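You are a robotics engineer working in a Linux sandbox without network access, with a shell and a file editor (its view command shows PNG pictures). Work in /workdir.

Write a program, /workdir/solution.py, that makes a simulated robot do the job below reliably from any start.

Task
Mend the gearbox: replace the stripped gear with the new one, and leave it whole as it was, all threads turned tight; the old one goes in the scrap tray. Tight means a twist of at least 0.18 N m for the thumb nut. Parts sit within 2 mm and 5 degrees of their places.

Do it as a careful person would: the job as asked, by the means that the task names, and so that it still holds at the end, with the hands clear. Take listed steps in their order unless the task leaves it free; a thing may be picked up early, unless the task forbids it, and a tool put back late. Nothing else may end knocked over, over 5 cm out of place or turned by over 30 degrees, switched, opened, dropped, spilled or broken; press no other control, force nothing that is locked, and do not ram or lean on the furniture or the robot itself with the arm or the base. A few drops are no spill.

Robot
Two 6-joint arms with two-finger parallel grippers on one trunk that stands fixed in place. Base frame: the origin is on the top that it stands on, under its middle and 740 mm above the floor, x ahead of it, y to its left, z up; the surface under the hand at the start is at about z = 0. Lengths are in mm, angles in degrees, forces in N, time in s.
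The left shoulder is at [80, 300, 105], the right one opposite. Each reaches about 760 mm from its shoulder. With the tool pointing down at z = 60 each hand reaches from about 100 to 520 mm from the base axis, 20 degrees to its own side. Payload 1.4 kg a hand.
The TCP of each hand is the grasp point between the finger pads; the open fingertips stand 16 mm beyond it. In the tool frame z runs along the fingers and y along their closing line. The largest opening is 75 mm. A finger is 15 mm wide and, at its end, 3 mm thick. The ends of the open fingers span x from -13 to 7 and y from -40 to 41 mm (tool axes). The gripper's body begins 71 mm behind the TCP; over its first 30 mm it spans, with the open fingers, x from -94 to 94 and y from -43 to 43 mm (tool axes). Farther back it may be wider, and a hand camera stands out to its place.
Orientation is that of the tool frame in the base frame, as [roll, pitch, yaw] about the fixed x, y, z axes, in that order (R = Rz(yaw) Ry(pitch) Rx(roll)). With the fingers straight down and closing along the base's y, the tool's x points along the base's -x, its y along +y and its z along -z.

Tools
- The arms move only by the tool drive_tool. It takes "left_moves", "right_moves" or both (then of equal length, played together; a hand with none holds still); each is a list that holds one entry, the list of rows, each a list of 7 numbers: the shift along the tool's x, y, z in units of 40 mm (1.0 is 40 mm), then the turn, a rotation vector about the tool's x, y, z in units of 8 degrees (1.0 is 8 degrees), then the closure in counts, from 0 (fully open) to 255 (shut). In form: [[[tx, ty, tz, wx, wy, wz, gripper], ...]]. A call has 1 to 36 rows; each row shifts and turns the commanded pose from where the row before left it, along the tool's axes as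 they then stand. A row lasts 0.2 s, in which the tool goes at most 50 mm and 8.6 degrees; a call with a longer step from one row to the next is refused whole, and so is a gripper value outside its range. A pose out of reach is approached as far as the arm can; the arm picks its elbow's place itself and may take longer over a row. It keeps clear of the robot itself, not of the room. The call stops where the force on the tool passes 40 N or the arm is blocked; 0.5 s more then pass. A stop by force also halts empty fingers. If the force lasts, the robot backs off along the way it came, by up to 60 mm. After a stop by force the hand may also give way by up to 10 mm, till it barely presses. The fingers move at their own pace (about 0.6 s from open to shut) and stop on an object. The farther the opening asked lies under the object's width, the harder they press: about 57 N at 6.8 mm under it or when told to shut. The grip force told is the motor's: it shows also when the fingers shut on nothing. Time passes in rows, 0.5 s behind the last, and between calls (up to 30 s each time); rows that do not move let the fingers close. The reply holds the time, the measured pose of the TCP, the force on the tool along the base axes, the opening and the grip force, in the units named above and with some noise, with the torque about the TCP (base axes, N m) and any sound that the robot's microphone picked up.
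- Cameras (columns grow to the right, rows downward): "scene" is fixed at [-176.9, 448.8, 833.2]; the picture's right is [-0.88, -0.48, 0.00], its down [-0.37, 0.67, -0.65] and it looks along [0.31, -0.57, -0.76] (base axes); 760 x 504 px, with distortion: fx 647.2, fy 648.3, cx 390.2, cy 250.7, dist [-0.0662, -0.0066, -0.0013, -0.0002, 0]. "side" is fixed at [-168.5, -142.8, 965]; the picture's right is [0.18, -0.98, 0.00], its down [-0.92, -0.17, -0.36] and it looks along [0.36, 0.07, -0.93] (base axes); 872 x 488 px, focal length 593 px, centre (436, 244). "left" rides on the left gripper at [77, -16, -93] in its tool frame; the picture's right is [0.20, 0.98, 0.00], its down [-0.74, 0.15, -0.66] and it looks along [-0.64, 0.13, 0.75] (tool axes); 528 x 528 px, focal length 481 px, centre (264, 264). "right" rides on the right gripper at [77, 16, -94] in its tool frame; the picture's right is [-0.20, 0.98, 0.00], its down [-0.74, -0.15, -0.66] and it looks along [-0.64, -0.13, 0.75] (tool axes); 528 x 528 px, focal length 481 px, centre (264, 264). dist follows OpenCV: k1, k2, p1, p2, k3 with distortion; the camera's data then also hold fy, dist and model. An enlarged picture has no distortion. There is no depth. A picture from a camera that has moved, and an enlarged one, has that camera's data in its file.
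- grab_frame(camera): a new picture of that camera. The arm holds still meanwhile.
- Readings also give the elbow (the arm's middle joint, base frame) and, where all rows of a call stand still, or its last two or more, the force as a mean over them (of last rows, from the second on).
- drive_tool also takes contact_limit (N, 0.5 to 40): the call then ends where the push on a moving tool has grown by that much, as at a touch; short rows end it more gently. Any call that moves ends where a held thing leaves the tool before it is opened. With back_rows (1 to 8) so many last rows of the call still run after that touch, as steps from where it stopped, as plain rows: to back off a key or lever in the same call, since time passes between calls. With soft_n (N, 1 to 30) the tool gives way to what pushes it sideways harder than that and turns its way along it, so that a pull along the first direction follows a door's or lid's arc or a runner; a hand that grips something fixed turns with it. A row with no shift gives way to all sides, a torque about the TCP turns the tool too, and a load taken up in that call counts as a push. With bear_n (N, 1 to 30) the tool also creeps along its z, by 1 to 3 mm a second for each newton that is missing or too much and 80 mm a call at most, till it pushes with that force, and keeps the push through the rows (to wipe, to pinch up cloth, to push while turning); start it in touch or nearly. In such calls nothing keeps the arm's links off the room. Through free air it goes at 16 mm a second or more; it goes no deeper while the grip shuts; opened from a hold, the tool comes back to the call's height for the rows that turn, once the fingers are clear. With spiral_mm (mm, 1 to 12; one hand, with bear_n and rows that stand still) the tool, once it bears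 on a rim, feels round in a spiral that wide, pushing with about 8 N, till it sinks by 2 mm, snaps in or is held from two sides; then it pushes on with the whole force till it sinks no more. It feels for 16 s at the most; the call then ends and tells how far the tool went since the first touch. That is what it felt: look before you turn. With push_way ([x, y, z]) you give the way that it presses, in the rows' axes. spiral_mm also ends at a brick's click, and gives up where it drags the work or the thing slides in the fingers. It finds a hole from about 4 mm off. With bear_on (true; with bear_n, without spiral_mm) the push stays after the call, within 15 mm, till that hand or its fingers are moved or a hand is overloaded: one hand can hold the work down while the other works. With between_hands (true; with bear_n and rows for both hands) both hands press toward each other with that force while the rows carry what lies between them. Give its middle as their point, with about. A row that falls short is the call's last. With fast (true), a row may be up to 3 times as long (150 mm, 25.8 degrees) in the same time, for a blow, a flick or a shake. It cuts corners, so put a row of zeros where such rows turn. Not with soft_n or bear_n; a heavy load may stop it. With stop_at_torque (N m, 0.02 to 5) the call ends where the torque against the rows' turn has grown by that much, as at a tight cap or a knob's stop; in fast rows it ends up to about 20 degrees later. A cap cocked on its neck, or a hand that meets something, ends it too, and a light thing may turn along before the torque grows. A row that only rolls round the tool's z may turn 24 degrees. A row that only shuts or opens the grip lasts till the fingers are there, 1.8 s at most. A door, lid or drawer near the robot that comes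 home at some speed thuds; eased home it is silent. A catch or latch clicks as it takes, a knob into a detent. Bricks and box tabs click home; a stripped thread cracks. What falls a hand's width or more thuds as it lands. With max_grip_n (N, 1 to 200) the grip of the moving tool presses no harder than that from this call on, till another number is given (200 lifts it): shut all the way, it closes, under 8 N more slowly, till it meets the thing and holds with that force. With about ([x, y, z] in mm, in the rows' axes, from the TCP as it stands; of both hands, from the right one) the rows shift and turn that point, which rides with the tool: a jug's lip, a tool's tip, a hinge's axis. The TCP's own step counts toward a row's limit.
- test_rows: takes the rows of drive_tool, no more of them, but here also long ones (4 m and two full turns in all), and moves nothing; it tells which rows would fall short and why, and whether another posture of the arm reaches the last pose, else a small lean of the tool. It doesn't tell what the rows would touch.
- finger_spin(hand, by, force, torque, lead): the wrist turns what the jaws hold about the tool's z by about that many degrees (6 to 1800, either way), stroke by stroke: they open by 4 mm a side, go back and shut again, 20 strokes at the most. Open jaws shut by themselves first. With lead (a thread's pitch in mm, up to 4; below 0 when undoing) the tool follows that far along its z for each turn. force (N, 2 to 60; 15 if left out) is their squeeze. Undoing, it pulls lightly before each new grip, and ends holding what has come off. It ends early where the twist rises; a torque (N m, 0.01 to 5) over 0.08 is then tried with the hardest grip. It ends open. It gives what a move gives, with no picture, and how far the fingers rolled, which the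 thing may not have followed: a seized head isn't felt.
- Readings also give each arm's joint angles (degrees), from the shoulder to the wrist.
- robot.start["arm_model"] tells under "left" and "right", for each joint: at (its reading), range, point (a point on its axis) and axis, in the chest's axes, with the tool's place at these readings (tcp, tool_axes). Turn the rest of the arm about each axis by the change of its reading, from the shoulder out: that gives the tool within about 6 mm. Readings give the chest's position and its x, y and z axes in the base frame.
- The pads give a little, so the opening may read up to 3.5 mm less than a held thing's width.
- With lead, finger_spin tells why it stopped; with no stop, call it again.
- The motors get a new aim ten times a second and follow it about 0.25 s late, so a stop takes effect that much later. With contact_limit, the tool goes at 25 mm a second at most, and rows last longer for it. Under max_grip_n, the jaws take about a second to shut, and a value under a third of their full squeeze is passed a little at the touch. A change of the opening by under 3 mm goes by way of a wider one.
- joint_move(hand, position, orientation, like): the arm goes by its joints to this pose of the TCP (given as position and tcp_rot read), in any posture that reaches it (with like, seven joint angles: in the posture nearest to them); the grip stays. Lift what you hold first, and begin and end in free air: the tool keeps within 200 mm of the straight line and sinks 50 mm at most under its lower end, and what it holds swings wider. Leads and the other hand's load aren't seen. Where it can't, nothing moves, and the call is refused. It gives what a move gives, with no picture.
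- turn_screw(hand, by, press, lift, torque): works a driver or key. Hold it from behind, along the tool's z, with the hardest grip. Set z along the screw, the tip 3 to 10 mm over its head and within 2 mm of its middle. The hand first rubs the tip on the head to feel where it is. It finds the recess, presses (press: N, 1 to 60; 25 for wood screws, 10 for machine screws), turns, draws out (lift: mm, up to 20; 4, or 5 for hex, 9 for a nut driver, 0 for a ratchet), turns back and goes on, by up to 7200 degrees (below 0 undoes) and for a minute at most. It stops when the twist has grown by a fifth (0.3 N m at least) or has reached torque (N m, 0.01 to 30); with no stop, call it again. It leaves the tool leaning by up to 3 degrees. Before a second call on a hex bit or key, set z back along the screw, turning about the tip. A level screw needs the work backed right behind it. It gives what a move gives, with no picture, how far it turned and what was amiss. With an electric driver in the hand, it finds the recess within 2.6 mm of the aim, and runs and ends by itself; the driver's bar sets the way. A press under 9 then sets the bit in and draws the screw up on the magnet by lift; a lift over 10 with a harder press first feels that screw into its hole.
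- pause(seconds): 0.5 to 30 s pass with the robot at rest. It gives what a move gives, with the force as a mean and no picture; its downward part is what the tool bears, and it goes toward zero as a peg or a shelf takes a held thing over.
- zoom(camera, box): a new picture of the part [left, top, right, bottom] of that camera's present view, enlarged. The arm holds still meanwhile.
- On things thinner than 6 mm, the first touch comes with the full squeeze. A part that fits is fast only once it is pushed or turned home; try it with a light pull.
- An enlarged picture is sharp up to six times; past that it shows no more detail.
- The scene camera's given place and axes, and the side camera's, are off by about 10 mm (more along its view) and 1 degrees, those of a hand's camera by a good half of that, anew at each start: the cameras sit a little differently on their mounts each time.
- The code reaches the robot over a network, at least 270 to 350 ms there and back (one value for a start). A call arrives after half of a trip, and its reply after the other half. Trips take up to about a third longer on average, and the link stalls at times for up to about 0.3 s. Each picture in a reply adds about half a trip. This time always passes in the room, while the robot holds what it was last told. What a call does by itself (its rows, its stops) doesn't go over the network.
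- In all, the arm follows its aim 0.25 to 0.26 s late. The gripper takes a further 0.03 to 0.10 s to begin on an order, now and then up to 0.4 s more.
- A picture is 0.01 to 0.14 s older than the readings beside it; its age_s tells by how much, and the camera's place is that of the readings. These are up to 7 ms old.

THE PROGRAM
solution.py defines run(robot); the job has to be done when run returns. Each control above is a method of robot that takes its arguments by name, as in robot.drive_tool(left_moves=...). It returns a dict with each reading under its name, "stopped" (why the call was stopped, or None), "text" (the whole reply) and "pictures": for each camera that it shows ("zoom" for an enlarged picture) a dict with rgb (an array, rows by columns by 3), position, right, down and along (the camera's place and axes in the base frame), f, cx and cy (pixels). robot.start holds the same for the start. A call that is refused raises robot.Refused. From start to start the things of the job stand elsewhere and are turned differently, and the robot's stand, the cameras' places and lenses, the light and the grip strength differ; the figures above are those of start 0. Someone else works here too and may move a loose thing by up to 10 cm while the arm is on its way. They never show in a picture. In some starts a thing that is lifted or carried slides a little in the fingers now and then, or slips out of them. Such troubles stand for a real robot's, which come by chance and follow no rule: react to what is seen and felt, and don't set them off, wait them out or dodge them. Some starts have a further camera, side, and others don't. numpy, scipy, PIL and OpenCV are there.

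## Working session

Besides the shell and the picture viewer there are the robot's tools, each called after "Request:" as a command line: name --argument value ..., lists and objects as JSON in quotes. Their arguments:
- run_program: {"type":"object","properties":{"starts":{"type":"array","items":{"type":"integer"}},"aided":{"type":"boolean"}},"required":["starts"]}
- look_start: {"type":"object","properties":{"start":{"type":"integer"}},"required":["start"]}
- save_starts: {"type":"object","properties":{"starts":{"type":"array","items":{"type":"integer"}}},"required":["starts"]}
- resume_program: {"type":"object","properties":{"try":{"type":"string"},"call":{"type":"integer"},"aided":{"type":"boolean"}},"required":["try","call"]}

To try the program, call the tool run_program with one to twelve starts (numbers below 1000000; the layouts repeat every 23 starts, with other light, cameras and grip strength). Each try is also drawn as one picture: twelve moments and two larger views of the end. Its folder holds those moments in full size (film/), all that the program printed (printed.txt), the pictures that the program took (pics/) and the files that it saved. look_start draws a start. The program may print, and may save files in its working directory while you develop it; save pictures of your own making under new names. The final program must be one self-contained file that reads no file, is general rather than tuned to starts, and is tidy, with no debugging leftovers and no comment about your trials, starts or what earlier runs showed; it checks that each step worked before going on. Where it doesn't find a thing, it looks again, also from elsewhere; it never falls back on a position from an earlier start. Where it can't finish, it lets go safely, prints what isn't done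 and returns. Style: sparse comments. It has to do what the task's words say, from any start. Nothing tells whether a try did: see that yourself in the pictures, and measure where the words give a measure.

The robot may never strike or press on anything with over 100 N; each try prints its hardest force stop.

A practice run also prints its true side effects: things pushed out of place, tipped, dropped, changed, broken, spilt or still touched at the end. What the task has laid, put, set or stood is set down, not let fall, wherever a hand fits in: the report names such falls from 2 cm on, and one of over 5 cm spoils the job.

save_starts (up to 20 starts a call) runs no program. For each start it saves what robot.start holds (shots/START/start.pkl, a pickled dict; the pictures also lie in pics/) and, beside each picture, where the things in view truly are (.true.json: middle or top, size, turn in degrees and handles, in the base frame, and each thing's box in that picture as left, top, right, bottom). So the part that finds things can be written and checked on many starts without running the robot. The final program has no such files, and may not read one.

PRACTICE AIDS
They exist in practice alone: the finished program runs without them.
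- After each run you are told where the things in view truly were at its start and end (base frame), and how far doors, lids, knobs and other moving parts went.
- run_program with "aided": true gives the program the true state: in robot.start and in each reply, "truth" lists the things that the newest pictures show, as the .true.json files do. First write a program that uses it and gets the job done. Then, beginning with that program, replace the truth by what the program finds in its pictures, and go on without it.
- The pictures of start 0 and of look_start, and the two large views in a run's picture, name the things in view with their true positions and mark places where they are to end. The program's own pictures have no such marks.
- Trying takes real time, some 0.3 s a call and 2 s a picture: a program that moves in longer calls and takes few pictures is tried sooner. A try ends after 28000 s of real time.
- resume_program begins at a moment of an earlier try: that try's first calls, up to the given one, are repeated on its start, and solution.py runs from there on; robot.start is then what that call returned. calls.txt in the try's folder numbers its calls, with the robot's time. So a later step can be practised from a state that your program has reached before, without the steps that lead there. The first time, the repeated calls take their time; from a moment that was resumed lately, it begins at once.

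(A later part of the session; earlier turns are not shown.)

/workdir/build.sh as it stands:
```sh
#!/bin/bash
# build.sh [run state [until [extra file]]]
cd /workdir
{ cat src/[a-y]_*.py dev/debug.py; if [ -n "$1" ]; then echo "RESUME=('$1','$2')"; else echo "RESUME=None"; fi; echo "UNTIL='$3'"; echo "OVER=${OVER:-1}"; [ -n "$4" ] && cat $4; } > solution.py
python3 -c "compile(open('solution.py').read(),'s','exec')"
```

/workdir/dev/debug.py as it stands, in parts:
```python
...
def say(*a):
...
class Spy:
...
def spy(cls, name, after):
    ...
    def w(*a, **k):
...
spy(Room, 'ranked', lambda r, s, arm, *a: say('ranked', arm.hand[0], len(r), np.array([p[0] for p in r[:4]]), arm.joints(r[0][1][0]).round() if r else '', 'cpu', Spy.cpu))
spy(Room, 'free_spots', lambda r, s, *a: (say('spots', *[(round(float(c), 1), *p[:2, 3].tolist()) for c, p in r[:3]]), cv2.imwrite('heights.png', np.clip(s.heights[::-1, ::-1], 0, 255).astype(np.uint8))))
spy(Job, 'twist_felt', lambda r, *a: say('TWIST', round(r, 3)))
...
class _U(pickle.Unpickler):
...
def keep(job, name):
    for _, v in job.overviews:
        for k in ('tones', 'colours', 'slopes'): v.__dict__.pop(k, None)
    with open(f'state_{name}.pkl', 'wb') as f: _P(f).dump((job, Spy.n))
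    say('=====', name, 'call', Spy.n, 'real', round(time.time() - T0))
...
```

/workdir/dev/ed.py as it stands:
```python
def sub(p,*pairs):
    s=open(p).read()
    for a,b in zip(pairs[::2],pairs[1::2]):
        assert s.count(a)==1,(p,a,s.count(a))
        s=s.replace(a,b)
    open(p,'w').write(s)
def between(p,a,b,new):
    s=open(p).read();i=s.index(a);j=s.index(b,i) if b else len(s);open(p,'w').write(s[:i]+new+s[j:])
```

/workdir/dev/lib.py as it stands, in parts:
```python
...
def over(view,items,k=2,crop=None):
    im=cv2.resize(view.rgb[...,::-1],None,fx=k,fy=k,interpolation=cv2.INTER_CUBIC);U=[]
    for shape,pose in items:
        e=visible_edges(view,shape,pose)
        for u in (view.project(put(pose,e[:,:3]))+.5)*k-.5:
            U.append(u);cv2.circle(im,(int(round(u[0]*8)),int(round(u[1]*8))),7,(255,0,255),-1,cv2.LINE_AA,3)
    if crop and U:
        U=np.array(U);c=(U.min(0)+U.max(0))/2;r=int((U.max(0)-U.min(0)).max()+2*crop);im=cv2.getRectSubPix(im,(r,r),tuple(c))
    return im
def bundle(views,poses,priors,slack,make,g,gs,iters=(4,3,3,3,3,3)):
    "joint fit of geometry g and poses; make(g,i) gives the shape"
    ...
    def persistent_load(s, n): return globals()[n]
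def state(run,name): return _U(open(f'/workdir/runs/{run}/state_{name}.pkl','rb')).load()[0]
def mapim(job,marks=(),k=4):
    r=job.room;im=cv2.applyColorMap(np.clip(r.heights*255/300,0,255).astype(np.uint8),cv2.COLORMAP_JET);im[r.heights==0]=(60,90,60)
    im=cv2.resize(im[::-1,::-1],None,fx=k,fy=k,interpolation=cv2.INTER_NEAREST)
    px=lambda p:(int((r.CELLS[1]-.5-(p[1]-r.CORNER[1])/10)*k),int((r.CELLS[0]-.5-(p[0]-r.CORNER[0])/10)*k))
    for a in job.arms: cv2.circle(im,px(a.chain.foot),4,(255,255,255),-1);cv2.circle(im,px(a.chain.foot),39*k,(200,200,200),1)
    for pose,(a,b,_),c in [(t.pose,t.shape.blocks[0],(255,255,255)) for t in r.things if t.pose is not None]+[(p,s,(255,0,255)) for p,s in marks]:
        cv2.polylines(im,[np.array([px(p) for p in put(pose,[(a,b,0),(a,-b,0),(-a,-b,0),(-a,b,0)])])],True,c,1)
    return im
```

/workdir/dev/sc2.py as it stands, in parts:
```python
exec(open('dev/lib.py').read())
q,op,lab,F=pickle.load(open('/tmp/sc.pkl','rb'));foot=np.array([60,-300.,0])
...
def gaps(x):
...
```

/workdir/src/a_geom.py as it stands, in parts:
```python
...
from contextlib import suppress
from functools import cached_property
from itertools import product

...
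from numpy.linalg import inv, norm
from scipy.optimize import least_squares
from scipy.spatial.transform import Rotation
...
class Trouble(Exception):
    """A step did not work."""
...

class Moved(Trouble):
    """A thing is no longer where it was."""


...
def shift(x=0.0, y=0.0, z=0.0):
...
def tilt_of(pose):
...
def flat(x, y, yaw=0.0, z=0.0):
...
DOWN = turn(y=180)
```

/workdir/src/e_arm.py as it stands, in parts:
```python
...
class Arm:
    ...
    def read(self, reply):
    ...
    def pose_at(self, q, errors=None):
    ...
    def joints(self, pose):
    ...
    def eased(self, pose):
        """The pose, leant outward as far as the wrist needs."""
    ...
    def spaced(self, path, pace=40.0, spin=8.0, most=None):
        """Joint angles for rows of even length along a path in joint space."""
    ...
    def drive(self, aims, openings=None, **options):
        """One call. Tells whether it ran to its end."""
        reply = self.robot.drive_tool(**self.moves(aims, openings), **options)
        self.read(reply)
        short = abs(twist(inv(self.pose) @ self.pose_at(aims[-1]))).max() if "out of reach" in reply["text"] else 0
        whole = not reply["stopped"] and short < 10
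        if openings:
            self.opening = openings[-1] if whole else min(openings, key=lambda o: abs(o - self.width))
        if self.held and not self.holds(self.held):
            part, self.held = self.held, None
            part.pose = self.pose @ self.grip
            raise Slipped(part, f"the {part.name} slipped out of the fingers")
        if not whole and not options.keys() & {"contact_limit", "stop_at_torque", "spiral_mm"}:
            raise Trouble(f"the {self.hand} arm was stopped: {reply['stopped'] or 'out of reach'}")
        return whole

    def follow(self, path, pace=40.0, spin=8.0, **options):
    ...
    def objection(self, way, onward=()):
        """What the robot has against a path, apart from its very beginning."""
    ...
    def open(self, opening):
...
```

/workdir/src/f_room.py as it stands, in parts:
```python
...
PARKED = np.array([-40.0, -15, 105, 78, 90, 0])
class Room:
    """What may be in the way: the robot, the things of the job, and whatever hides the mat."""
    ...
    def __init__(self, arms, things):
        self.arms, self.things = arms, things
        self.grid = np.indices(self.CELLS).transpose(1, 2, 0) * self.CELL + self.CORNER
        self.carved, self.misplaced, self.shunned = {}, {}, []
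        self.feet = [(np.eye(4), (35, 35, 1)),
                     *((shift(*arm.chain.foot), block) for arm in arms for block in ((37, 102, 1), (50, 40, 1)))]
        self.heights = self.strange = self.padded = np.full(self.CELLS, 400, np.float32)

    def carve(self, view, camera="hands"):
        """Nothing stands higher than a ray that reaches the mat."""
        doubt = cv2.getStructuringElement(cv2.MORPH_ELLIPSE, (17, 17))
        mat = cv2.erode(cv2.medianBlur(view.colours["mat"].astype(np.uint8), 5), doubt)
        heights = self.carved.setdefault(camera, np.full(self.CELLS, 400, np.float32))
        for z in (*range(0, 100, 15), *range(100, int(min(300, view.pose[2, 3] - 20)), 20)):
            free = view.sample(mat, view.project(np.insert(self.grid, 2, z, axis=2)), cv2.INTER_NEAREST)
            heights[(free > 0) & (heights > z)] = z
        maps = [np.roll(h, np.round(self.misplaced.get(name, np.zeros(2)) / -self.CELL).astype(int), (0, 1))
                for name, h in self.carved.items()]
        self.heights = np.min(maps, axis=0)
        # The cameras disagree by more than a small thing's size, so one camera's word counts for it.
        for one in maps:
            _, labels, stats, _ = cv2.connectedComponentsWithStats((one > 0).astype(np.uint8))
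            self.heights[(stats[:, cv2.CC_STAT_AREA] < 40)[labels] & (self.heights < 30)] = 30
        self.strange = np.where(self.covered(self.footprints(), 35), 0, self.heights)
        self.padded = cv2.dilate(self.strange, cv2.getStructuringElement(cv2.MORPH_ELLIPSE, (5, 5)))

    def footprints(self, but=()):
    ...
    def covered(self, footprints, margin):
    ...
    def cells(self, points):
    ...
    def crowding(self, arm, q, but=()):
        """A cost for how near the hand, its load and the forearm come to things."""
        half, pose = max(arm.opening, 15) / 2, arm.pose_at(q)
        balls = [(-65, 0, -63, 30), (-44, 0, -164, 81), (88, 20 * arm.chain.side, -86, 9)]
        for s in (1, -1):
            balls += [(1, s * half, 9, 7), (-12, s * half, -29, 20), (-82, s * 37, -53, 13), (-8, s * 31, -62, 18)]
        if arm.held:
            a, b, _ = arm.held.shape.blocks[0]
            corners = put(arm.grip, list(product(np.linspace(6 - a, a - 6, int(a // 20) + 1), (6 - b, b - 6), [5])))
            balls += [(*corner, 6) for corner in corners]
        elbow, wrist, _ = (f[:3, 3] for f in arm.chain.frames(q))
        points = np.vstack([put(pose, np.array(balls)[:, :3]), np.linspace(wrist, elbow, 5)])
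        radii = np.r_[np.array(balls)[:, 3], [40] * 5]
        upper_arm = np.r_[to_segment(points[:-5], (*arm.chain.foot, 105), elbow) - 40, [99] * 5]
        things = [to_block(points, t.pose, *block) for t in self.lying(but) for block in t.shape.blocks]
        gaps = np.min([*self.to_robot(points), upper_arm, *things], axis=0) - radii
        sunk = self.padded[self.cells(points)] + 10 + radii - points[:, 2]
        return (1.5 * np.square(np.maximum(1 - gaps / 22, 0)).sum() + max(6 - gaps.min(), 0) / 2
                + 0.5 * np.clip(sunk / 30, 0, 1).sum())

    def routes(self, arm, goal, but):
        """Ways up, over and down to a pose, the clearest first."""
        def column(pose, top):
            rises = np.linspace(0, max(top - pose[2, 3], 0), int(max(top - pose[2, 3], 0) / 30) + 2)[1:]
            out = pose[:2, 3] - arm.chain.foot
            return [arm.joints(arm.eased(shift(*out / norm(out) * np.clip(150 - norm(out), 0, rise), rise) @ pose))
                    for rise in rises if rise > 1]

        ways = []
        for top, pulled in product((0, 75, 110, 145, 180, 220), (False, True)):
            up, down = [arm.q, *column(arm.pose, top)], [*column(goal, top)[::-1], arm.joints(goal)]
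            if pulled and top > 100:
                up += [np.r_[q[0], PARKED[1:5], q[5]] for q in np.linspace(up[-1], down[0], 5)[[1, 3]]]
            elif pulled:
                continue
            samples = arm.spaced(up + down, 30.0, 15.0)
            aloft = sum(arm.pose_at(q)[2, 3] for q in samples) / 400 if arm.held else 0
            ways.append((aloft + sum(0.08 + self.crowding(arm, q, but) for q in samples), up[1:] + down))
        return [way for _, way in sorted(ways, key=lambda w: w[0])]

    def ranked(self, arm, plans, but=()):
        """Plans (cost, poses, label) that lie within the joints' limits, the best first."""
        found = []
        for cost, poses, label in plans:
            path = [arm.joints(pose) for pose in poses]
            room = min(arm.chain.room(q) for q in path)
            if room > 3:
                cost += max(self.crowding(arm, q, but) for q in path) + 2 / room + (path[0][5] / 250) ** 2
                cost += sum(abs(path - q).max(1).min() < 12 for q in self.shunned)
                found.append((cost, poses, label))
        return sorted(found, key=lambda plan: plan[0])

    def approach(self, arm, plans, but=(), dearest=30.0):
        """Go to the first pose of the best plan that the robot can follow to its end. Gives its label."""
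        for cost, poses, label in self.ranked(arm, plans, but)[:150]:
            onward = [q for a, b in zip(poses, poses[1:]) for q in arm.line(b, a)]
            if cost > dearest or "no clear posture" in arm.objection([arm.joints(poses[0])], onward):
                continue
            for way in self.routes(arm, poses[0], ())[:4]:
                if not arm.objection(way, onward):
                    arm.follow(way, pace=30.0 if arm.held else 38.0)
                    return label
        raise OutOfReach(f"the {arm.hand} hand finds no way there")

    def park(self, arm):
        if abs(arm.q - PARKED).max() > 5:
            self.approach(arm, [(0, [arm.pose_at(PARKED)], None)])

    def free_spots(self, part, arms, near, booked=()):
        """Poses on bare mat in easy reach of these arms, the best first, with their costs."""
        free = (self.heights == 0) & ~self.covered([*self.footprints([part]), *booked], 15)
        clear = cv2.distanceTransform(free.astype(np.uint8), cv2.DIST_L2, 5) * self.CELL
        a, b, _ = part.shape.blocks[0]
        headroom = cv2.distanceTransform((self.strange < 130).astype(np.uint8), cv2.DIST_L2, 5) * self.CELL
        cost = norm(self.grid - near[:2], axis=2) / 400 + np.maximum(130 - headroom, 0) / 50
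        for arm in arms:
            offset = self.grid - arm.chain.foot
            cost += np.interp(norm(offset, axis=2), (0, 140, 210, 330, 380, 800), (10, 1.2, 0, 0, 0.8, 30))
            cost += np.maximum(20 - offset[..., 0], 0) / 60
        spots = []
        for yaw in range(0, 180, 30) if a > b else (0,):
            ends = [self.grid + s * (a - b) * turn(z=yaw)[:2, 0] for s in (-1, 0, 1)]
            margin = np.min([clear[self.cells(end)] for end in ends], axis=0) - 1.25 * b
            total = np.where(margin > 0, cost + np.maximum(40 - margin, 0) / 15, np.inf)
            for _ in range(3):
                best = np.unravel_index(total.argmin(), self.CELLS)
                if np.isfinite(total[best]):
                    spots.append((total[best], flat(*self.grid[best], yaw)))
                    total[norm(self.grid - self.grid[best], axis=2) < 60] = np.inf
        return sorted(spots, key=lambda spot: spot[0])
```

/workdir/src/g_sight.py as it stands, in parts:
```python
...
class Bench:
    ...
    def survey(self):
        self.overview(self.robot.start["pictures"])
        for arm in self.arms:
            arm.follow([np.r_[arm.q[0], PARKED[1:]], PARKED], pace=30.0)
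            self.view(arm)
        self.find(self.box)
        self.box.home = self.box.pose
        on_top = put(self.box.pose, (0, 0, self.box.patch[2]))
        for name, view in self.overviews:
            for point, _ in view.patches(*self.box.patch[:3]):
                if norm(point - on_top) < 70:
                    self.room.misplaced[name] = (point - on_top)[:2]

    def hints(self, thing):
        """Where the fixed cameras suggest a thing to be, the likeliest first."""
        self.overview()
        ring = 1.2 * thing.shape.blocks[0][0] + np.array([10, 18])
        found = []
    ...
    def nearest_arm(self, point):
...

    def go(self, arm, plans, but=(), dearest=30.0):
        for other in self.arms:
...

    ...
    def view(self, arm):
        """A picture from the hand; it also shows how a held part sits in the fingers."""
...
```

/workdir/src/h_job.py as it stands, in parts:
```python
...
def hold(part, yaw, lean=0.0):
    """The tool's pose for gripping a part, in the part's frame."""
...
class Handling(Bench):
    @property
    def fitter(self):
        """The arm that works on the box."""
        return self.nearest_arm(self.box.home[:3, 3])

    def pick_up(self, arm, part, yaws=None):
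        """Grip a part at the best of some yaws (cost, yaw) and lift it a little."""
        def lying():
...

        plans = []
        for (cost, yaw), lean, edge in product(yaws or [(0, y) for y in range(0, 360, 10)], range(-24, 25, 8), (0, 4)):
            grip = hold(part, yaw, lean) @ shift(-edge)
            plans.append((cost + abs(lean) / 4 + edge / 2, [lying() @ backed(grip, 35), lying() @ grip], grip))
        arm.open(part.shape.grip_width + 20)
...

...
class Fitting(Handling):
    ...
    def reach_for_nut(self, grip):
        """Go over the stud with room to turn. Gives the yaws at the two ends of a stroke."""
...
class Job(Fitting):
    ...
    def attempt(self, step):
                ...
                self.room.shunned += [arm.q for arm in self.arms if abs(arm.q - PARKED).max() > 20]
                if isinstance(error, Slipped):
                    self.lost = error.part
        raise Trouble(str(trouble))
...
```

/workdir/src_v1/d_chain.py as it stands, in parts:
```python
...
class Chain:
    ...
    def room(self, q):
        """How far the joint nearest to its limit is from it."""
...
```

View /workdir/v/a.png

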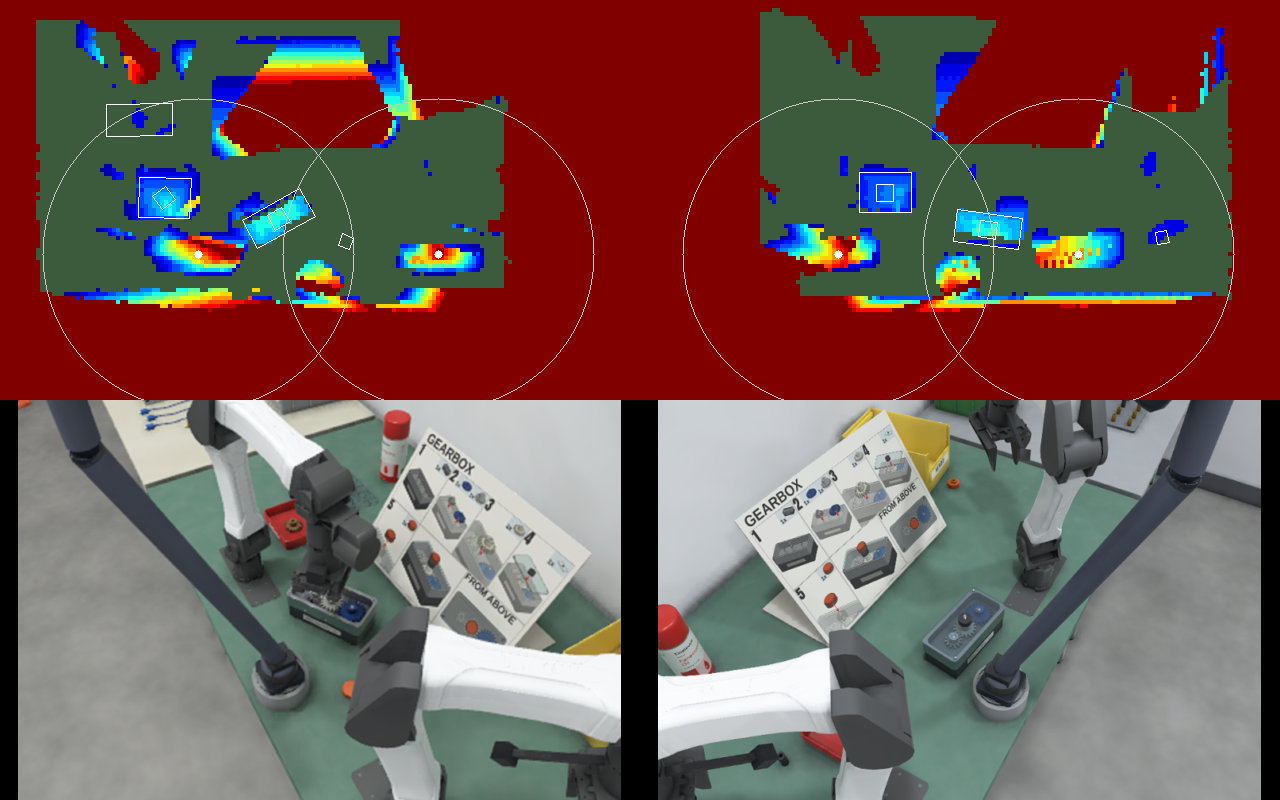

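```bash
cd /workdir && cp -r src src_v2 && cat > /tmp/e.py <<'E'
exec(open('dev/ed.py').read())
sub('src/a_geom.py','from functools import cached_property\n','from functools import cache, cached_property\nfrom heapq import heappop, heappush\n',
'from scipy.optimize','from scipy.ndimage import distance_transform_edt, grey_opening, map_coordinates\nfrom scipy.optimize',
'''class Moved(Trouble):''','''class Bumped(Trouble):
    """The arm met something where the way seemed free."""


class Moved(Trouble):''')
sub('src/e_arm.py','''            raise Trouble(f"the {self.hand} arm was stopped: {reply['stopped'] or 'out of reach'}")
''','''            raise Bumped(f"the {self.hand} arm was stopped: {reply['stopped'] or 'out of reach'}")
''')
sub('src/f_room.py','''        self.heights = self.strange = self.padded = np.full(self.CELLS, 400, np.float32)
''','''        self.heights, self.field, self.berth = np.full(self.CELLS, 400, np.float32), None, 25.0
''','''        self.strange = np.where(self.covered(self.footprints(), 35), 0, self.heights)
        self.padded = cv2.dilate(self.strange, cv2.getStructuringElement(cv2.MORPH_ELLIPSE, (5, 5)))
''','''        self.field = None

    def to_clutter(self, points):
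        """Signed distances from all that hides the mat and is neither the robot nor a thing of the job."""
        if self.field is None:
            tops = np.where(self.covered(self.footprints(), 35), 0, self.heights)
            tops[self.grid[..., 0] < 30] = np.minimum(tops[self.grid[..., 0] < 30], 30)
            tops = np.maximum(grey_opening(tops, 3), np.minimum(tops, 30))
            tops = np.minimum(tops, 130 + 1.2 * distance_transform_edt(tops > 130, self.CELL))
            solid = tops[..., None] > np.arange(0, 450, self.CELL)
            self.field = distance_transform_edt(~solid, self.CELL) - distance_transform_edt(solid, self.CELL)
        index = (points - (*self.CORNER, self.CELL / 2)) / self.CELL
        return map_coordinates(self.field, np.moveaxis(index, -1, 0), order=1, mode="nearest")
''','''        sunk = self.padded[self.cells(points)] + 10 + radii - points[:, 2]
        return (1.5 * np.square(np.maximum(1 - gaps / 22, 0)).sum() + max(6 - gaps.min(), 0) / 2
                + 0.5 * np.clip(sunk / 30, 0, 1).sum())
''','''        return (1.5 * np.square(np.maximum(1 - gaps / 22, 0)).sum() + max(6 - gaps.min(), 0) / 2
                + norm(np.maximum(self.berth + radii - self.to_clutter(points), 0)) / 9)
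''')
between('src/f_room.py','    def routes','    def ranked','''    def route(self, arm, goal, floor):
        """The straight way in joint space, lifted, lowered or drawn in where that is clearer. Loads travel low."""
        line = [arm.pose_at(q) for q in (arm.q, *arm.spaced([arm.q, arm.joints(goal)], 30.0, 15.0))]

        @cache
        def visit(step, lift, pull):
            inward = arm.chain.foot - line[step][:2, 3]
            pose = arm.eased(shift(*30 * pull * inward / norm(inward), 25 * lift) @ line[step])
            q, over = arm.joints(pose), pose[2, 3] - floor
            if arm.chain.room(q) < 1 or abs(pull) > 4 or not 0 < pose[2, 3] < 280:
                return q, None
            return q, 0.3 + max(-over / 20, over / 250 if arm.held else 0) + self.crowding(arm, q)

        end, queue, done = (len(line) - 1, 0, 0), [(0.0, 0.0, [(0, 0, 0)])], set()
        while queue:
            _, spent, way = heappop(queue)
            if way[-1] == end:
                return [*(visit(*node)[0] for node in way[1:-1]), arm.joints(goal)]
            if way[-1] in done:
                continue
            done.add(way[-1])
            for move in product((0, 1), (-1, 0, 1), (-1, 0, 1)):
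                node = tuple(a + b for a, b in zip(way[-1], move))
                if node not in done and node[0] <= end[0] and visit(*node)[1]:
                    cost = spent + visit(*node)[1] * norm(move)
                    heappush(queue, (cost + 0.35 * norm(np.subtract(end, node)), cost, [*way, node]))
        return []

''')
between('src/f_room.py','            for way in self.routes','        raise OutOfReach','''            for floor in (68, 130, 190):
                way = self.route(arm, poses[0], floor)
                if way and not arm.objection(way, onward):
                    self.travel(arm, way)
                    return label
''')
sub('src/f_room.py','''    def park(self''','''    def travel(self, arm, way):
        """Go briskly where there is room, and by feel where there is little."""
        for narrow, leg in groupby(way, lambda q: self.crowding(arm, q) > 3.0):
            if not narrow:
                arm.follow(list(leg), pace=28.0 if arm.held else 38.0)
            elif not arm.follow(list(leg), pace=8.0, contact_limit=12):
                raise Bumped(f"the {arm.hand} arm met something on its way")

    def park(self''',
'''        clear = cv2.distanceTransform(free.astype(np.uint8), cv2.DIST_L2, 5) * self.CELL
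''','''        clear = distance_transform_edt(free, self.CELL)
''','''        headroom = cv2.distanceTransform((self.strange < 130).astype(np.uint8), cv2.DIST_L2, 5) * self.CELL
        cost = norm(self.grid - near[:2], axis=2) / 400 + np.maximum(130 - headroom, 0) / 50
''','''        cost = norm(self.grid - near[:2], axis=2) / 400
''','''            cost += np.maximum(20 - offset[..., 0], 0) / 60
''','''            wrist = np.insert(self.grid + 44 * offset / (norm(offset, axis=2, keepdims=True) + 1), 2, 170, axis=2)
            cost += np.maximum(20 - offset[..., 0], 0) / 60 + np.maximum(125 - self.to_clutter(wrist), 0) / 25
''','np.maximum(40 - margin, 0) / 15','np.maximum(1 - margin / 40, 0) ** 2 * 2.5')
sub('src/a_geom.py','from itertools import product','from itertools import groupby, product')
sub('src/f_room.py','int(a // 20) + 1','int(a // 25) + 2')
sub('src/h_job.py','range(-24, 25, 8)','range(-40, 41, 8)','''                if isinstance(error, Slipped):
''','''                if isinstance(error, Bumped):
                    self.room.berth = min(self.room.berth + 10, 45)
                if isinstance(error, Slipped):
''')
sub('dev/debug.py',"spy(Room, 'free_spots'","spy(Room, 'route', lambda r, s, arm, *a: say('route z', *[round(arm.pose_at(q)[2, 3]) for q in r], 'worst', round(max([s.crowding(arm, q) for q in r], default=-1), 1), 'cpu', Spy.cpu))\nspy(Room, 'free_spots'",
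"    for _, v in job.overviews:","    job.room.field = None\n    for _, v in job.overviews:")
sub('dev/lib.py',"def state(run,name): return _U(open(f'/workdir/runs/{run}/state_{name}.pkl','rb')).load()[0]","""def state(run,name):
    j=_U(open(f'/workdir/runs/{run}/state_{name}.pkl','rb')).load()[0]
    for k, v in Room(j.arms, j.room.things).__dict__.items(): j.room.__dict__.setdefault(k, v)
    return j""",
"r=job.room;im=cv2.applyColorMap(np.clip(r.heights*255/300,0,255).astype(np.uint8),cv2.COLORMAP_JET);im[r.heights==0]=(60,90,60)",
"r=job.room;r.to_clutter(np.zeros((1,3)));H=(r.field<0).sum(2)*10;im=cv2.applyColorMap(np.clip(H*255/300,0,255).astype(np.uint8),cv2.COLORMAP_JET);im[H==0]=(90,90,90);im[r.heights==0]=(60,90,60)",
"    return im\n" if 0 else "        cv2.polylines(im,[np.array([px(p)","        cv2.polylines(im,[np.array([px(p)")
sub('sm.sh','crack\\|thud','crack\\|thud\\|leant')
E
python3 /tmp/e.py; cat > /tmp/t.py <<'E'
exec(open('dev/lib.py').read())
class Stop(Exception):pass
ims=[]
for run,xy in(('025_start26',(393,447)),('025_start0',(393,-507)),('025_start24',(330,-20)),('025_start21',(100,-510)),('025_start45',(-24,-279)),('025_start18',(25,-89))):
    j=state(run,'remove_cover');arm=j.fitter;arm.open=lambda o:setattr(arm,'opening',o)
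    sp=j.room.free_spots(j.cover,{arm},j.box.pose[:3,3]);print(run,[(round(float(c),1),*p[:2,3].tolist()) for c,p in sp[:2]]);marks=[(sp[0][1],j.cover.shape.blocks[0])]
    def go(arm,plans,but=(),dearest=0):
        t=time.time();r=j.room.ranked(arm,plans,but);c,p,l=r[0]
        print('  ',len(r),round(c,1),arm.joints(p[-1]).round(),'lean',round(tilt_of(p[-1]@DOWN)),round(time.time()-t,1),end=' ')
        t=time.time();w=j.room.route(arm,p[0],68);print('z',*[round(arm.pose_at(q)[2,3]) for q in w],'worst',round(max(j.room.crowding(arm,q) for q in w),1),round(time.time()-t,1))
        arm.q=w[-1];go.l=l
        if arm.held: marks.extend((arm.pose_at(q),(3,3,0)) for q in w)
        raise Stop
    j.go=go;j.new.pose=flat(*xy)
    with suppress(Stop): j.pick_up(arm,j.new)
    arm.held=j.new;arm.grip=inv(hold(j.new,0));arm.opening=20
    with suppress(Stop): j.reach_for_nut(hold(j.new,0))
    print('   stroke',go.l)
    ims.append(mapim(j,marks)[:340])
cv2.imwrite('v/a.png',np.vstack([np.hstack(ims[k:k+2]) for k in(0,2,4)]))
E
python3 /tmp/t.py
```

```text
025_start26 [(3.1, 360.0, 490.0), (3.2, 360.0, 410.0)]
   420 0.2 [-32.  25.  96.  57.  88.  73.] lean 0 0.4 z 77 77 78 103 129 154 154 180 180 180 181 181 182 207 207 183 183 158 134 109 110 110 85 86 61 worst 0.0 0.9
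   45 0.3 [  77.  -15.  121.   72.   88. -103.] lean 0 0.1 z 65 69 73 77 106 135 140 144 148 127 106 110 115 119 123 126 129 132 worst 0.2 0.9
   stroke (175, 325)
025_start0 [(1.0, 240.0, -430.0), (1.2, 240.0, -430.0)]
   376 14.1 [-39.  30.  89.  62.  90.  85.] lean 0 0.4 z 81 85 87 89 90 90 90 64 63 61 worst 11.8 1.2
   42 0.4 [ 63. -11. 118.  74.  90. 102.] lean 0 0.1 z 86 115 144 173 201 205 209 187 191 170 173 152 155 133 112 90 93 96 124 127 130 132 worst 4.1 1.0
   stroke (-35, 115)
025_start24 [(0.5, 270.0, -350.0), (0.6, 260.0, -360.0)]
   389 2.4 [ 53.  30.  89.  61.  90. -80.] lean 0 0.4 z 83 84 85 86 86 86 61 worst 0.8 0.3
   42 3.2 [ 34.  11.  97.  73.  90. -44.] lean 0 0.1 z 86 125 138 125 137 148 132 worst 0.0 0.1
   stroke (75, 145)
025_start21 [(1.1, 80.0, -510.0), (1.4, 80.0, -520.0)]
   508 0.1 [-79.   2. 126.  53.  90.   0.] lean 0 0.5 z 81 82 82 108 108 108 109 109 109 110 110 110 110 111 111 111 111 111 111 111 86 86 61 worst 0.0 0.6
   45 0.3 [ 62. -23. 127.  77.  90.  77.] lean 0 0.1 z 90 119 122 101 105 109 88 92 71 75 79 83 87 116 120 124 128 132 worst 0.3 0.9
   stroke (-15, 135)
025_start45 [(1.0, 180.0, -490.0), (1.0, 190.0, -500.0)]
   338 16.8 [149. -21. 147.  64.  86.  17.] lean 8 0.4 z 77 102 127 127 128 128 129 129 130 105 106 107 82 83 84 85 60 worst 1.2 0.8
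   42 0.4 [ 53. -15. 121.  76.  89. 106.] lean 0 0.1 z 70 79 87 95 102 109 115 121 127 132 worst 0.4 0.3
   stroke (-55, 95)
025_start18 [(0.9, 260.0, -350.0), (0.9, 260.0, -350.0)]
   506 9.1 [ 111.  -13.  139.   54.   89. -110.] lean 0 0.5 z 79 81 82 84 85 86 87 87 88 88 88 112 112 111 86 61 worst 3.3 1.3
   42 0.4 [50. 19. 86. 76. 89. 35.] lean 0 0.1 z 99 111 121 105 113 120 125 129 132 worst 1.1 0.3
   stroke (15, 165)
```

View /workdir/v/a.png

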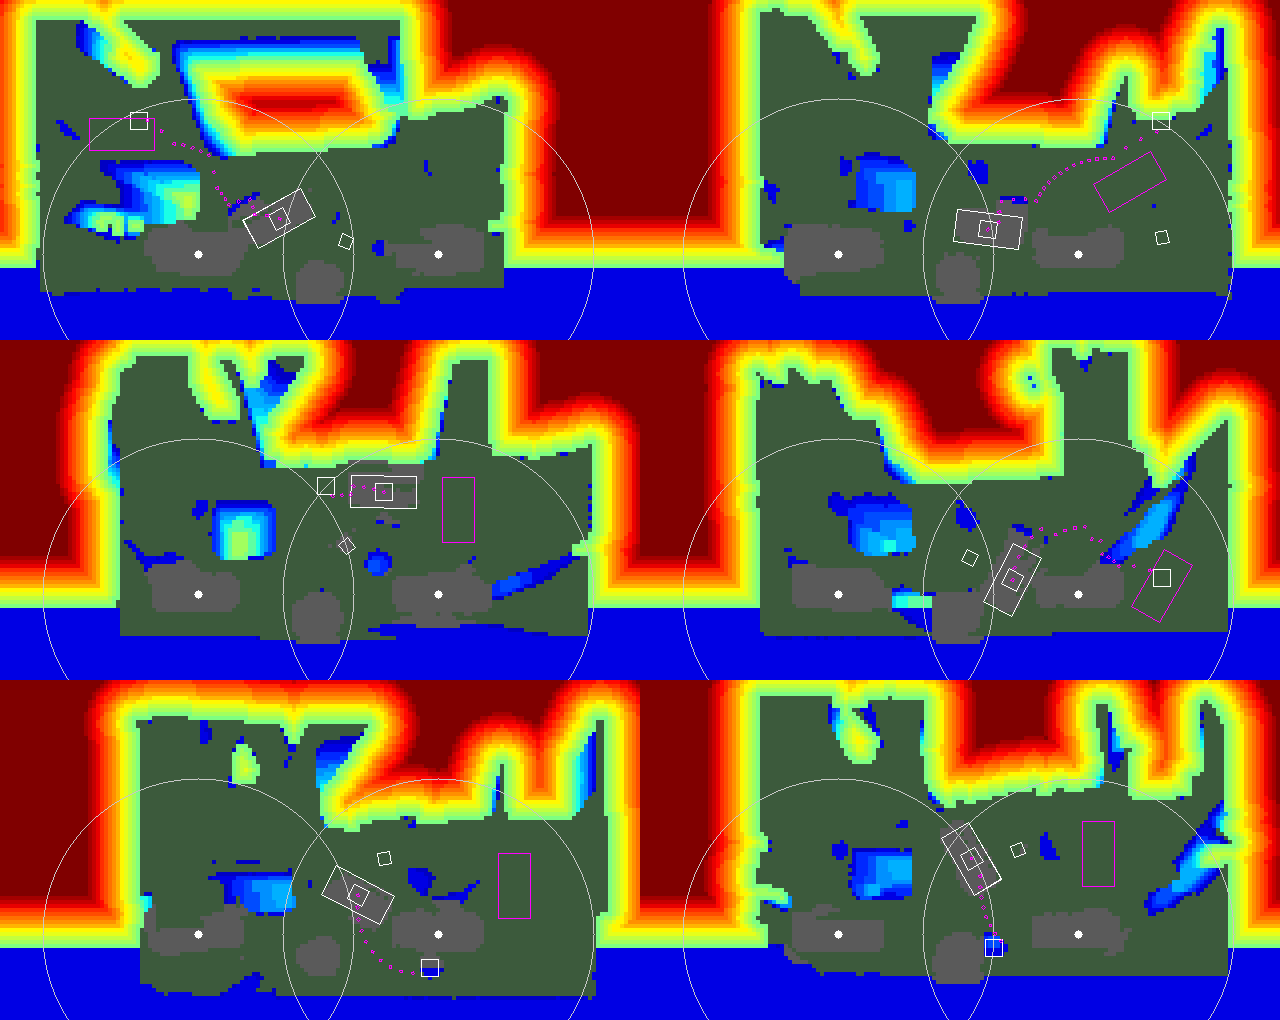

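```bash
cd /workdir && cat > /tmp/e.py <<'E'
exec(open('dev/ed.py').read())
sub('src/f_room.py','+ norm(np.maximum(self.berth + radii - self.to_clutter(points), 0)) / 9)','+ np.maximum(self.berth + radii - self.to_clutter(points), 0) @ (radii + 12) / 750)',
'130 + 1.2 * distance_transform_edt(tops > 130','145 + 1.1 * distance_transform_edt(tops > 145','abs(pull) > 4','abs(pull) > 6','over / 250','over / 130')
sub('src/h_job.py','cost + abs(lean) / 4 + edge / 2','cost + abs(lean) ** 0.35 + edge / 2')
sub('src/g_sight.py','''                    self.room.misplaced[name] = (point - on_top)[:2]
''','''                    self.room.misplaced[name] = (point - on_top)[:2]
        for swing in (25, -20, -65):
            with suppress(OutOfReach):
                self.go(self.fitter, [(0, [self.fitter.pose_at(np.r_[swing, PARKED[1:]])], None)])
                self.room.carve(self.view(self.fitter))
''','''    def go(self, arm''','''    @property
    def fitter(self):
        """The arm that works on the box."""
        return self.nearest_arm(self.box.home[:3, 3])

    def go(self, arm''')
sub('src/h_job.py','''    @property
    def fitter(self):
        """The arm that works on the box."""
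        return self.nearest_arm(self.box.home[:3, 3])

''','')
E
python3 /tmp/e.py; python3 /tmp/t.py; ./build.sh
```

```text
025_start26 [(3.1, 360.0, 490.0), (3.3, 360.0, 410.0)]
   420 0.2 [-32.  23.  98.  56.  88.  83.] lean 0 0.4 z 77 78 78 103 129 154 154 155 155 156 156 156 157 157 157 158 158 134 134 134 110 110 110 86 61 worst 0.2 1.2
   45 0.3 [  77.  -15.  121.   72.   88. -103.] lean 0 0.1 z 65 69 73 77 106 110 114 118 122 126 106 110 114 118 122 126 129 132 worst 0.6 1.3
   stroke (175, 325)
025_start0 [(1.1, 240.0, -430.0), (1.3, 240.0, -430.0)]
   376 8.0 [-54.  25. 113.  37.  50. 102.] lean 40 0.4 z 73 70 68 68 68 69 71 73 74 49 49 worst 3.0 1.1
   42 0.4 [ 63. -11. 118.  74.  90. 102.] lean 0 0.1 z 74 77 79 81 84 86 89 67 70 73 76 79 83 86 90 95 100 105 111 117 124 132 worst 0.3 0.8
   stroke (-35, 115)
025_start24 [(0.5, 270.0, -350.0), (0.6, 260.0, -360.0)]
   389 2.7 [ 57.  30.  92.  60.  98. -86.] lean 8 0.4 z 82 82 83 83 84 85 85 60 worst 0.2 0.2
   42 3.0 [ 34.  11.  97.  73.  90. -44.] lean 0 0.1 z 99 112 124 136 147 132 worst 0.4 0.2
   stroke (75, 145)
025_start21 [(1.1, 80.0, -510.0), (1.4, 80.0, -510.0)]
   508 0.1 [-79.   2. 126.  53.  90.   0.] lean 0 0.5 z 81 82 107 133 133 133 134 134 134 135 135 135 135 136 136 136 136 136 136 136 111 86 61 worst 0.0 0.6
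   45 0.3 [ 62. -23. 127.  77.  90.  77.] lean 0 0.1 z 90 94 97 101 105 109 88 67 71 75 79 83 87 116 120 124 128 132 worst 0.4 1.1
   stroke (-15, 135)
025_start45 [(1.0, 180.0, -490.0), (1.0, 190.0, -500.0)]
   338 13.0 [162.   9. 134.  71.  88.  -0.] lean 32 0.4 z 77 99 122 120 119 117 117 116 116 117 117 118 120 121 98 100 101 78 53 worst 1.4 1.3
   42 0.4 [ 53. -15. 121.  76.  89. 106.] lean 0 0.1 z 83 88 95 102 109 116 124 132 140 124 132 worst 0.5 0.6
   stroke (-55, 95)
025_start18 [(0.9, 260.0, -350.0), (0.9, 260.0, -350.0)]
   506 5.6 [ 111.  -13.  139.   54.   89. -110.] lean 0 0.5 z 79 81 82 84 85 86 87 87 88 88 88 112 112 86 61 worst 1.2 1.0
   42 0.4 [50. 19. 86. 76. 89. 35.] lean 0 0.1 z 99 111 121 105 113 120 125 129 132 worst 0.4 0.4
   stroke (15, 165)
```

```bash
cd /workdir && sed -i 's/range(-40, 41, 8)/range(-40, 33, 8)/' src/h_job.py && ./build.sh
```

```text
(no output)
```

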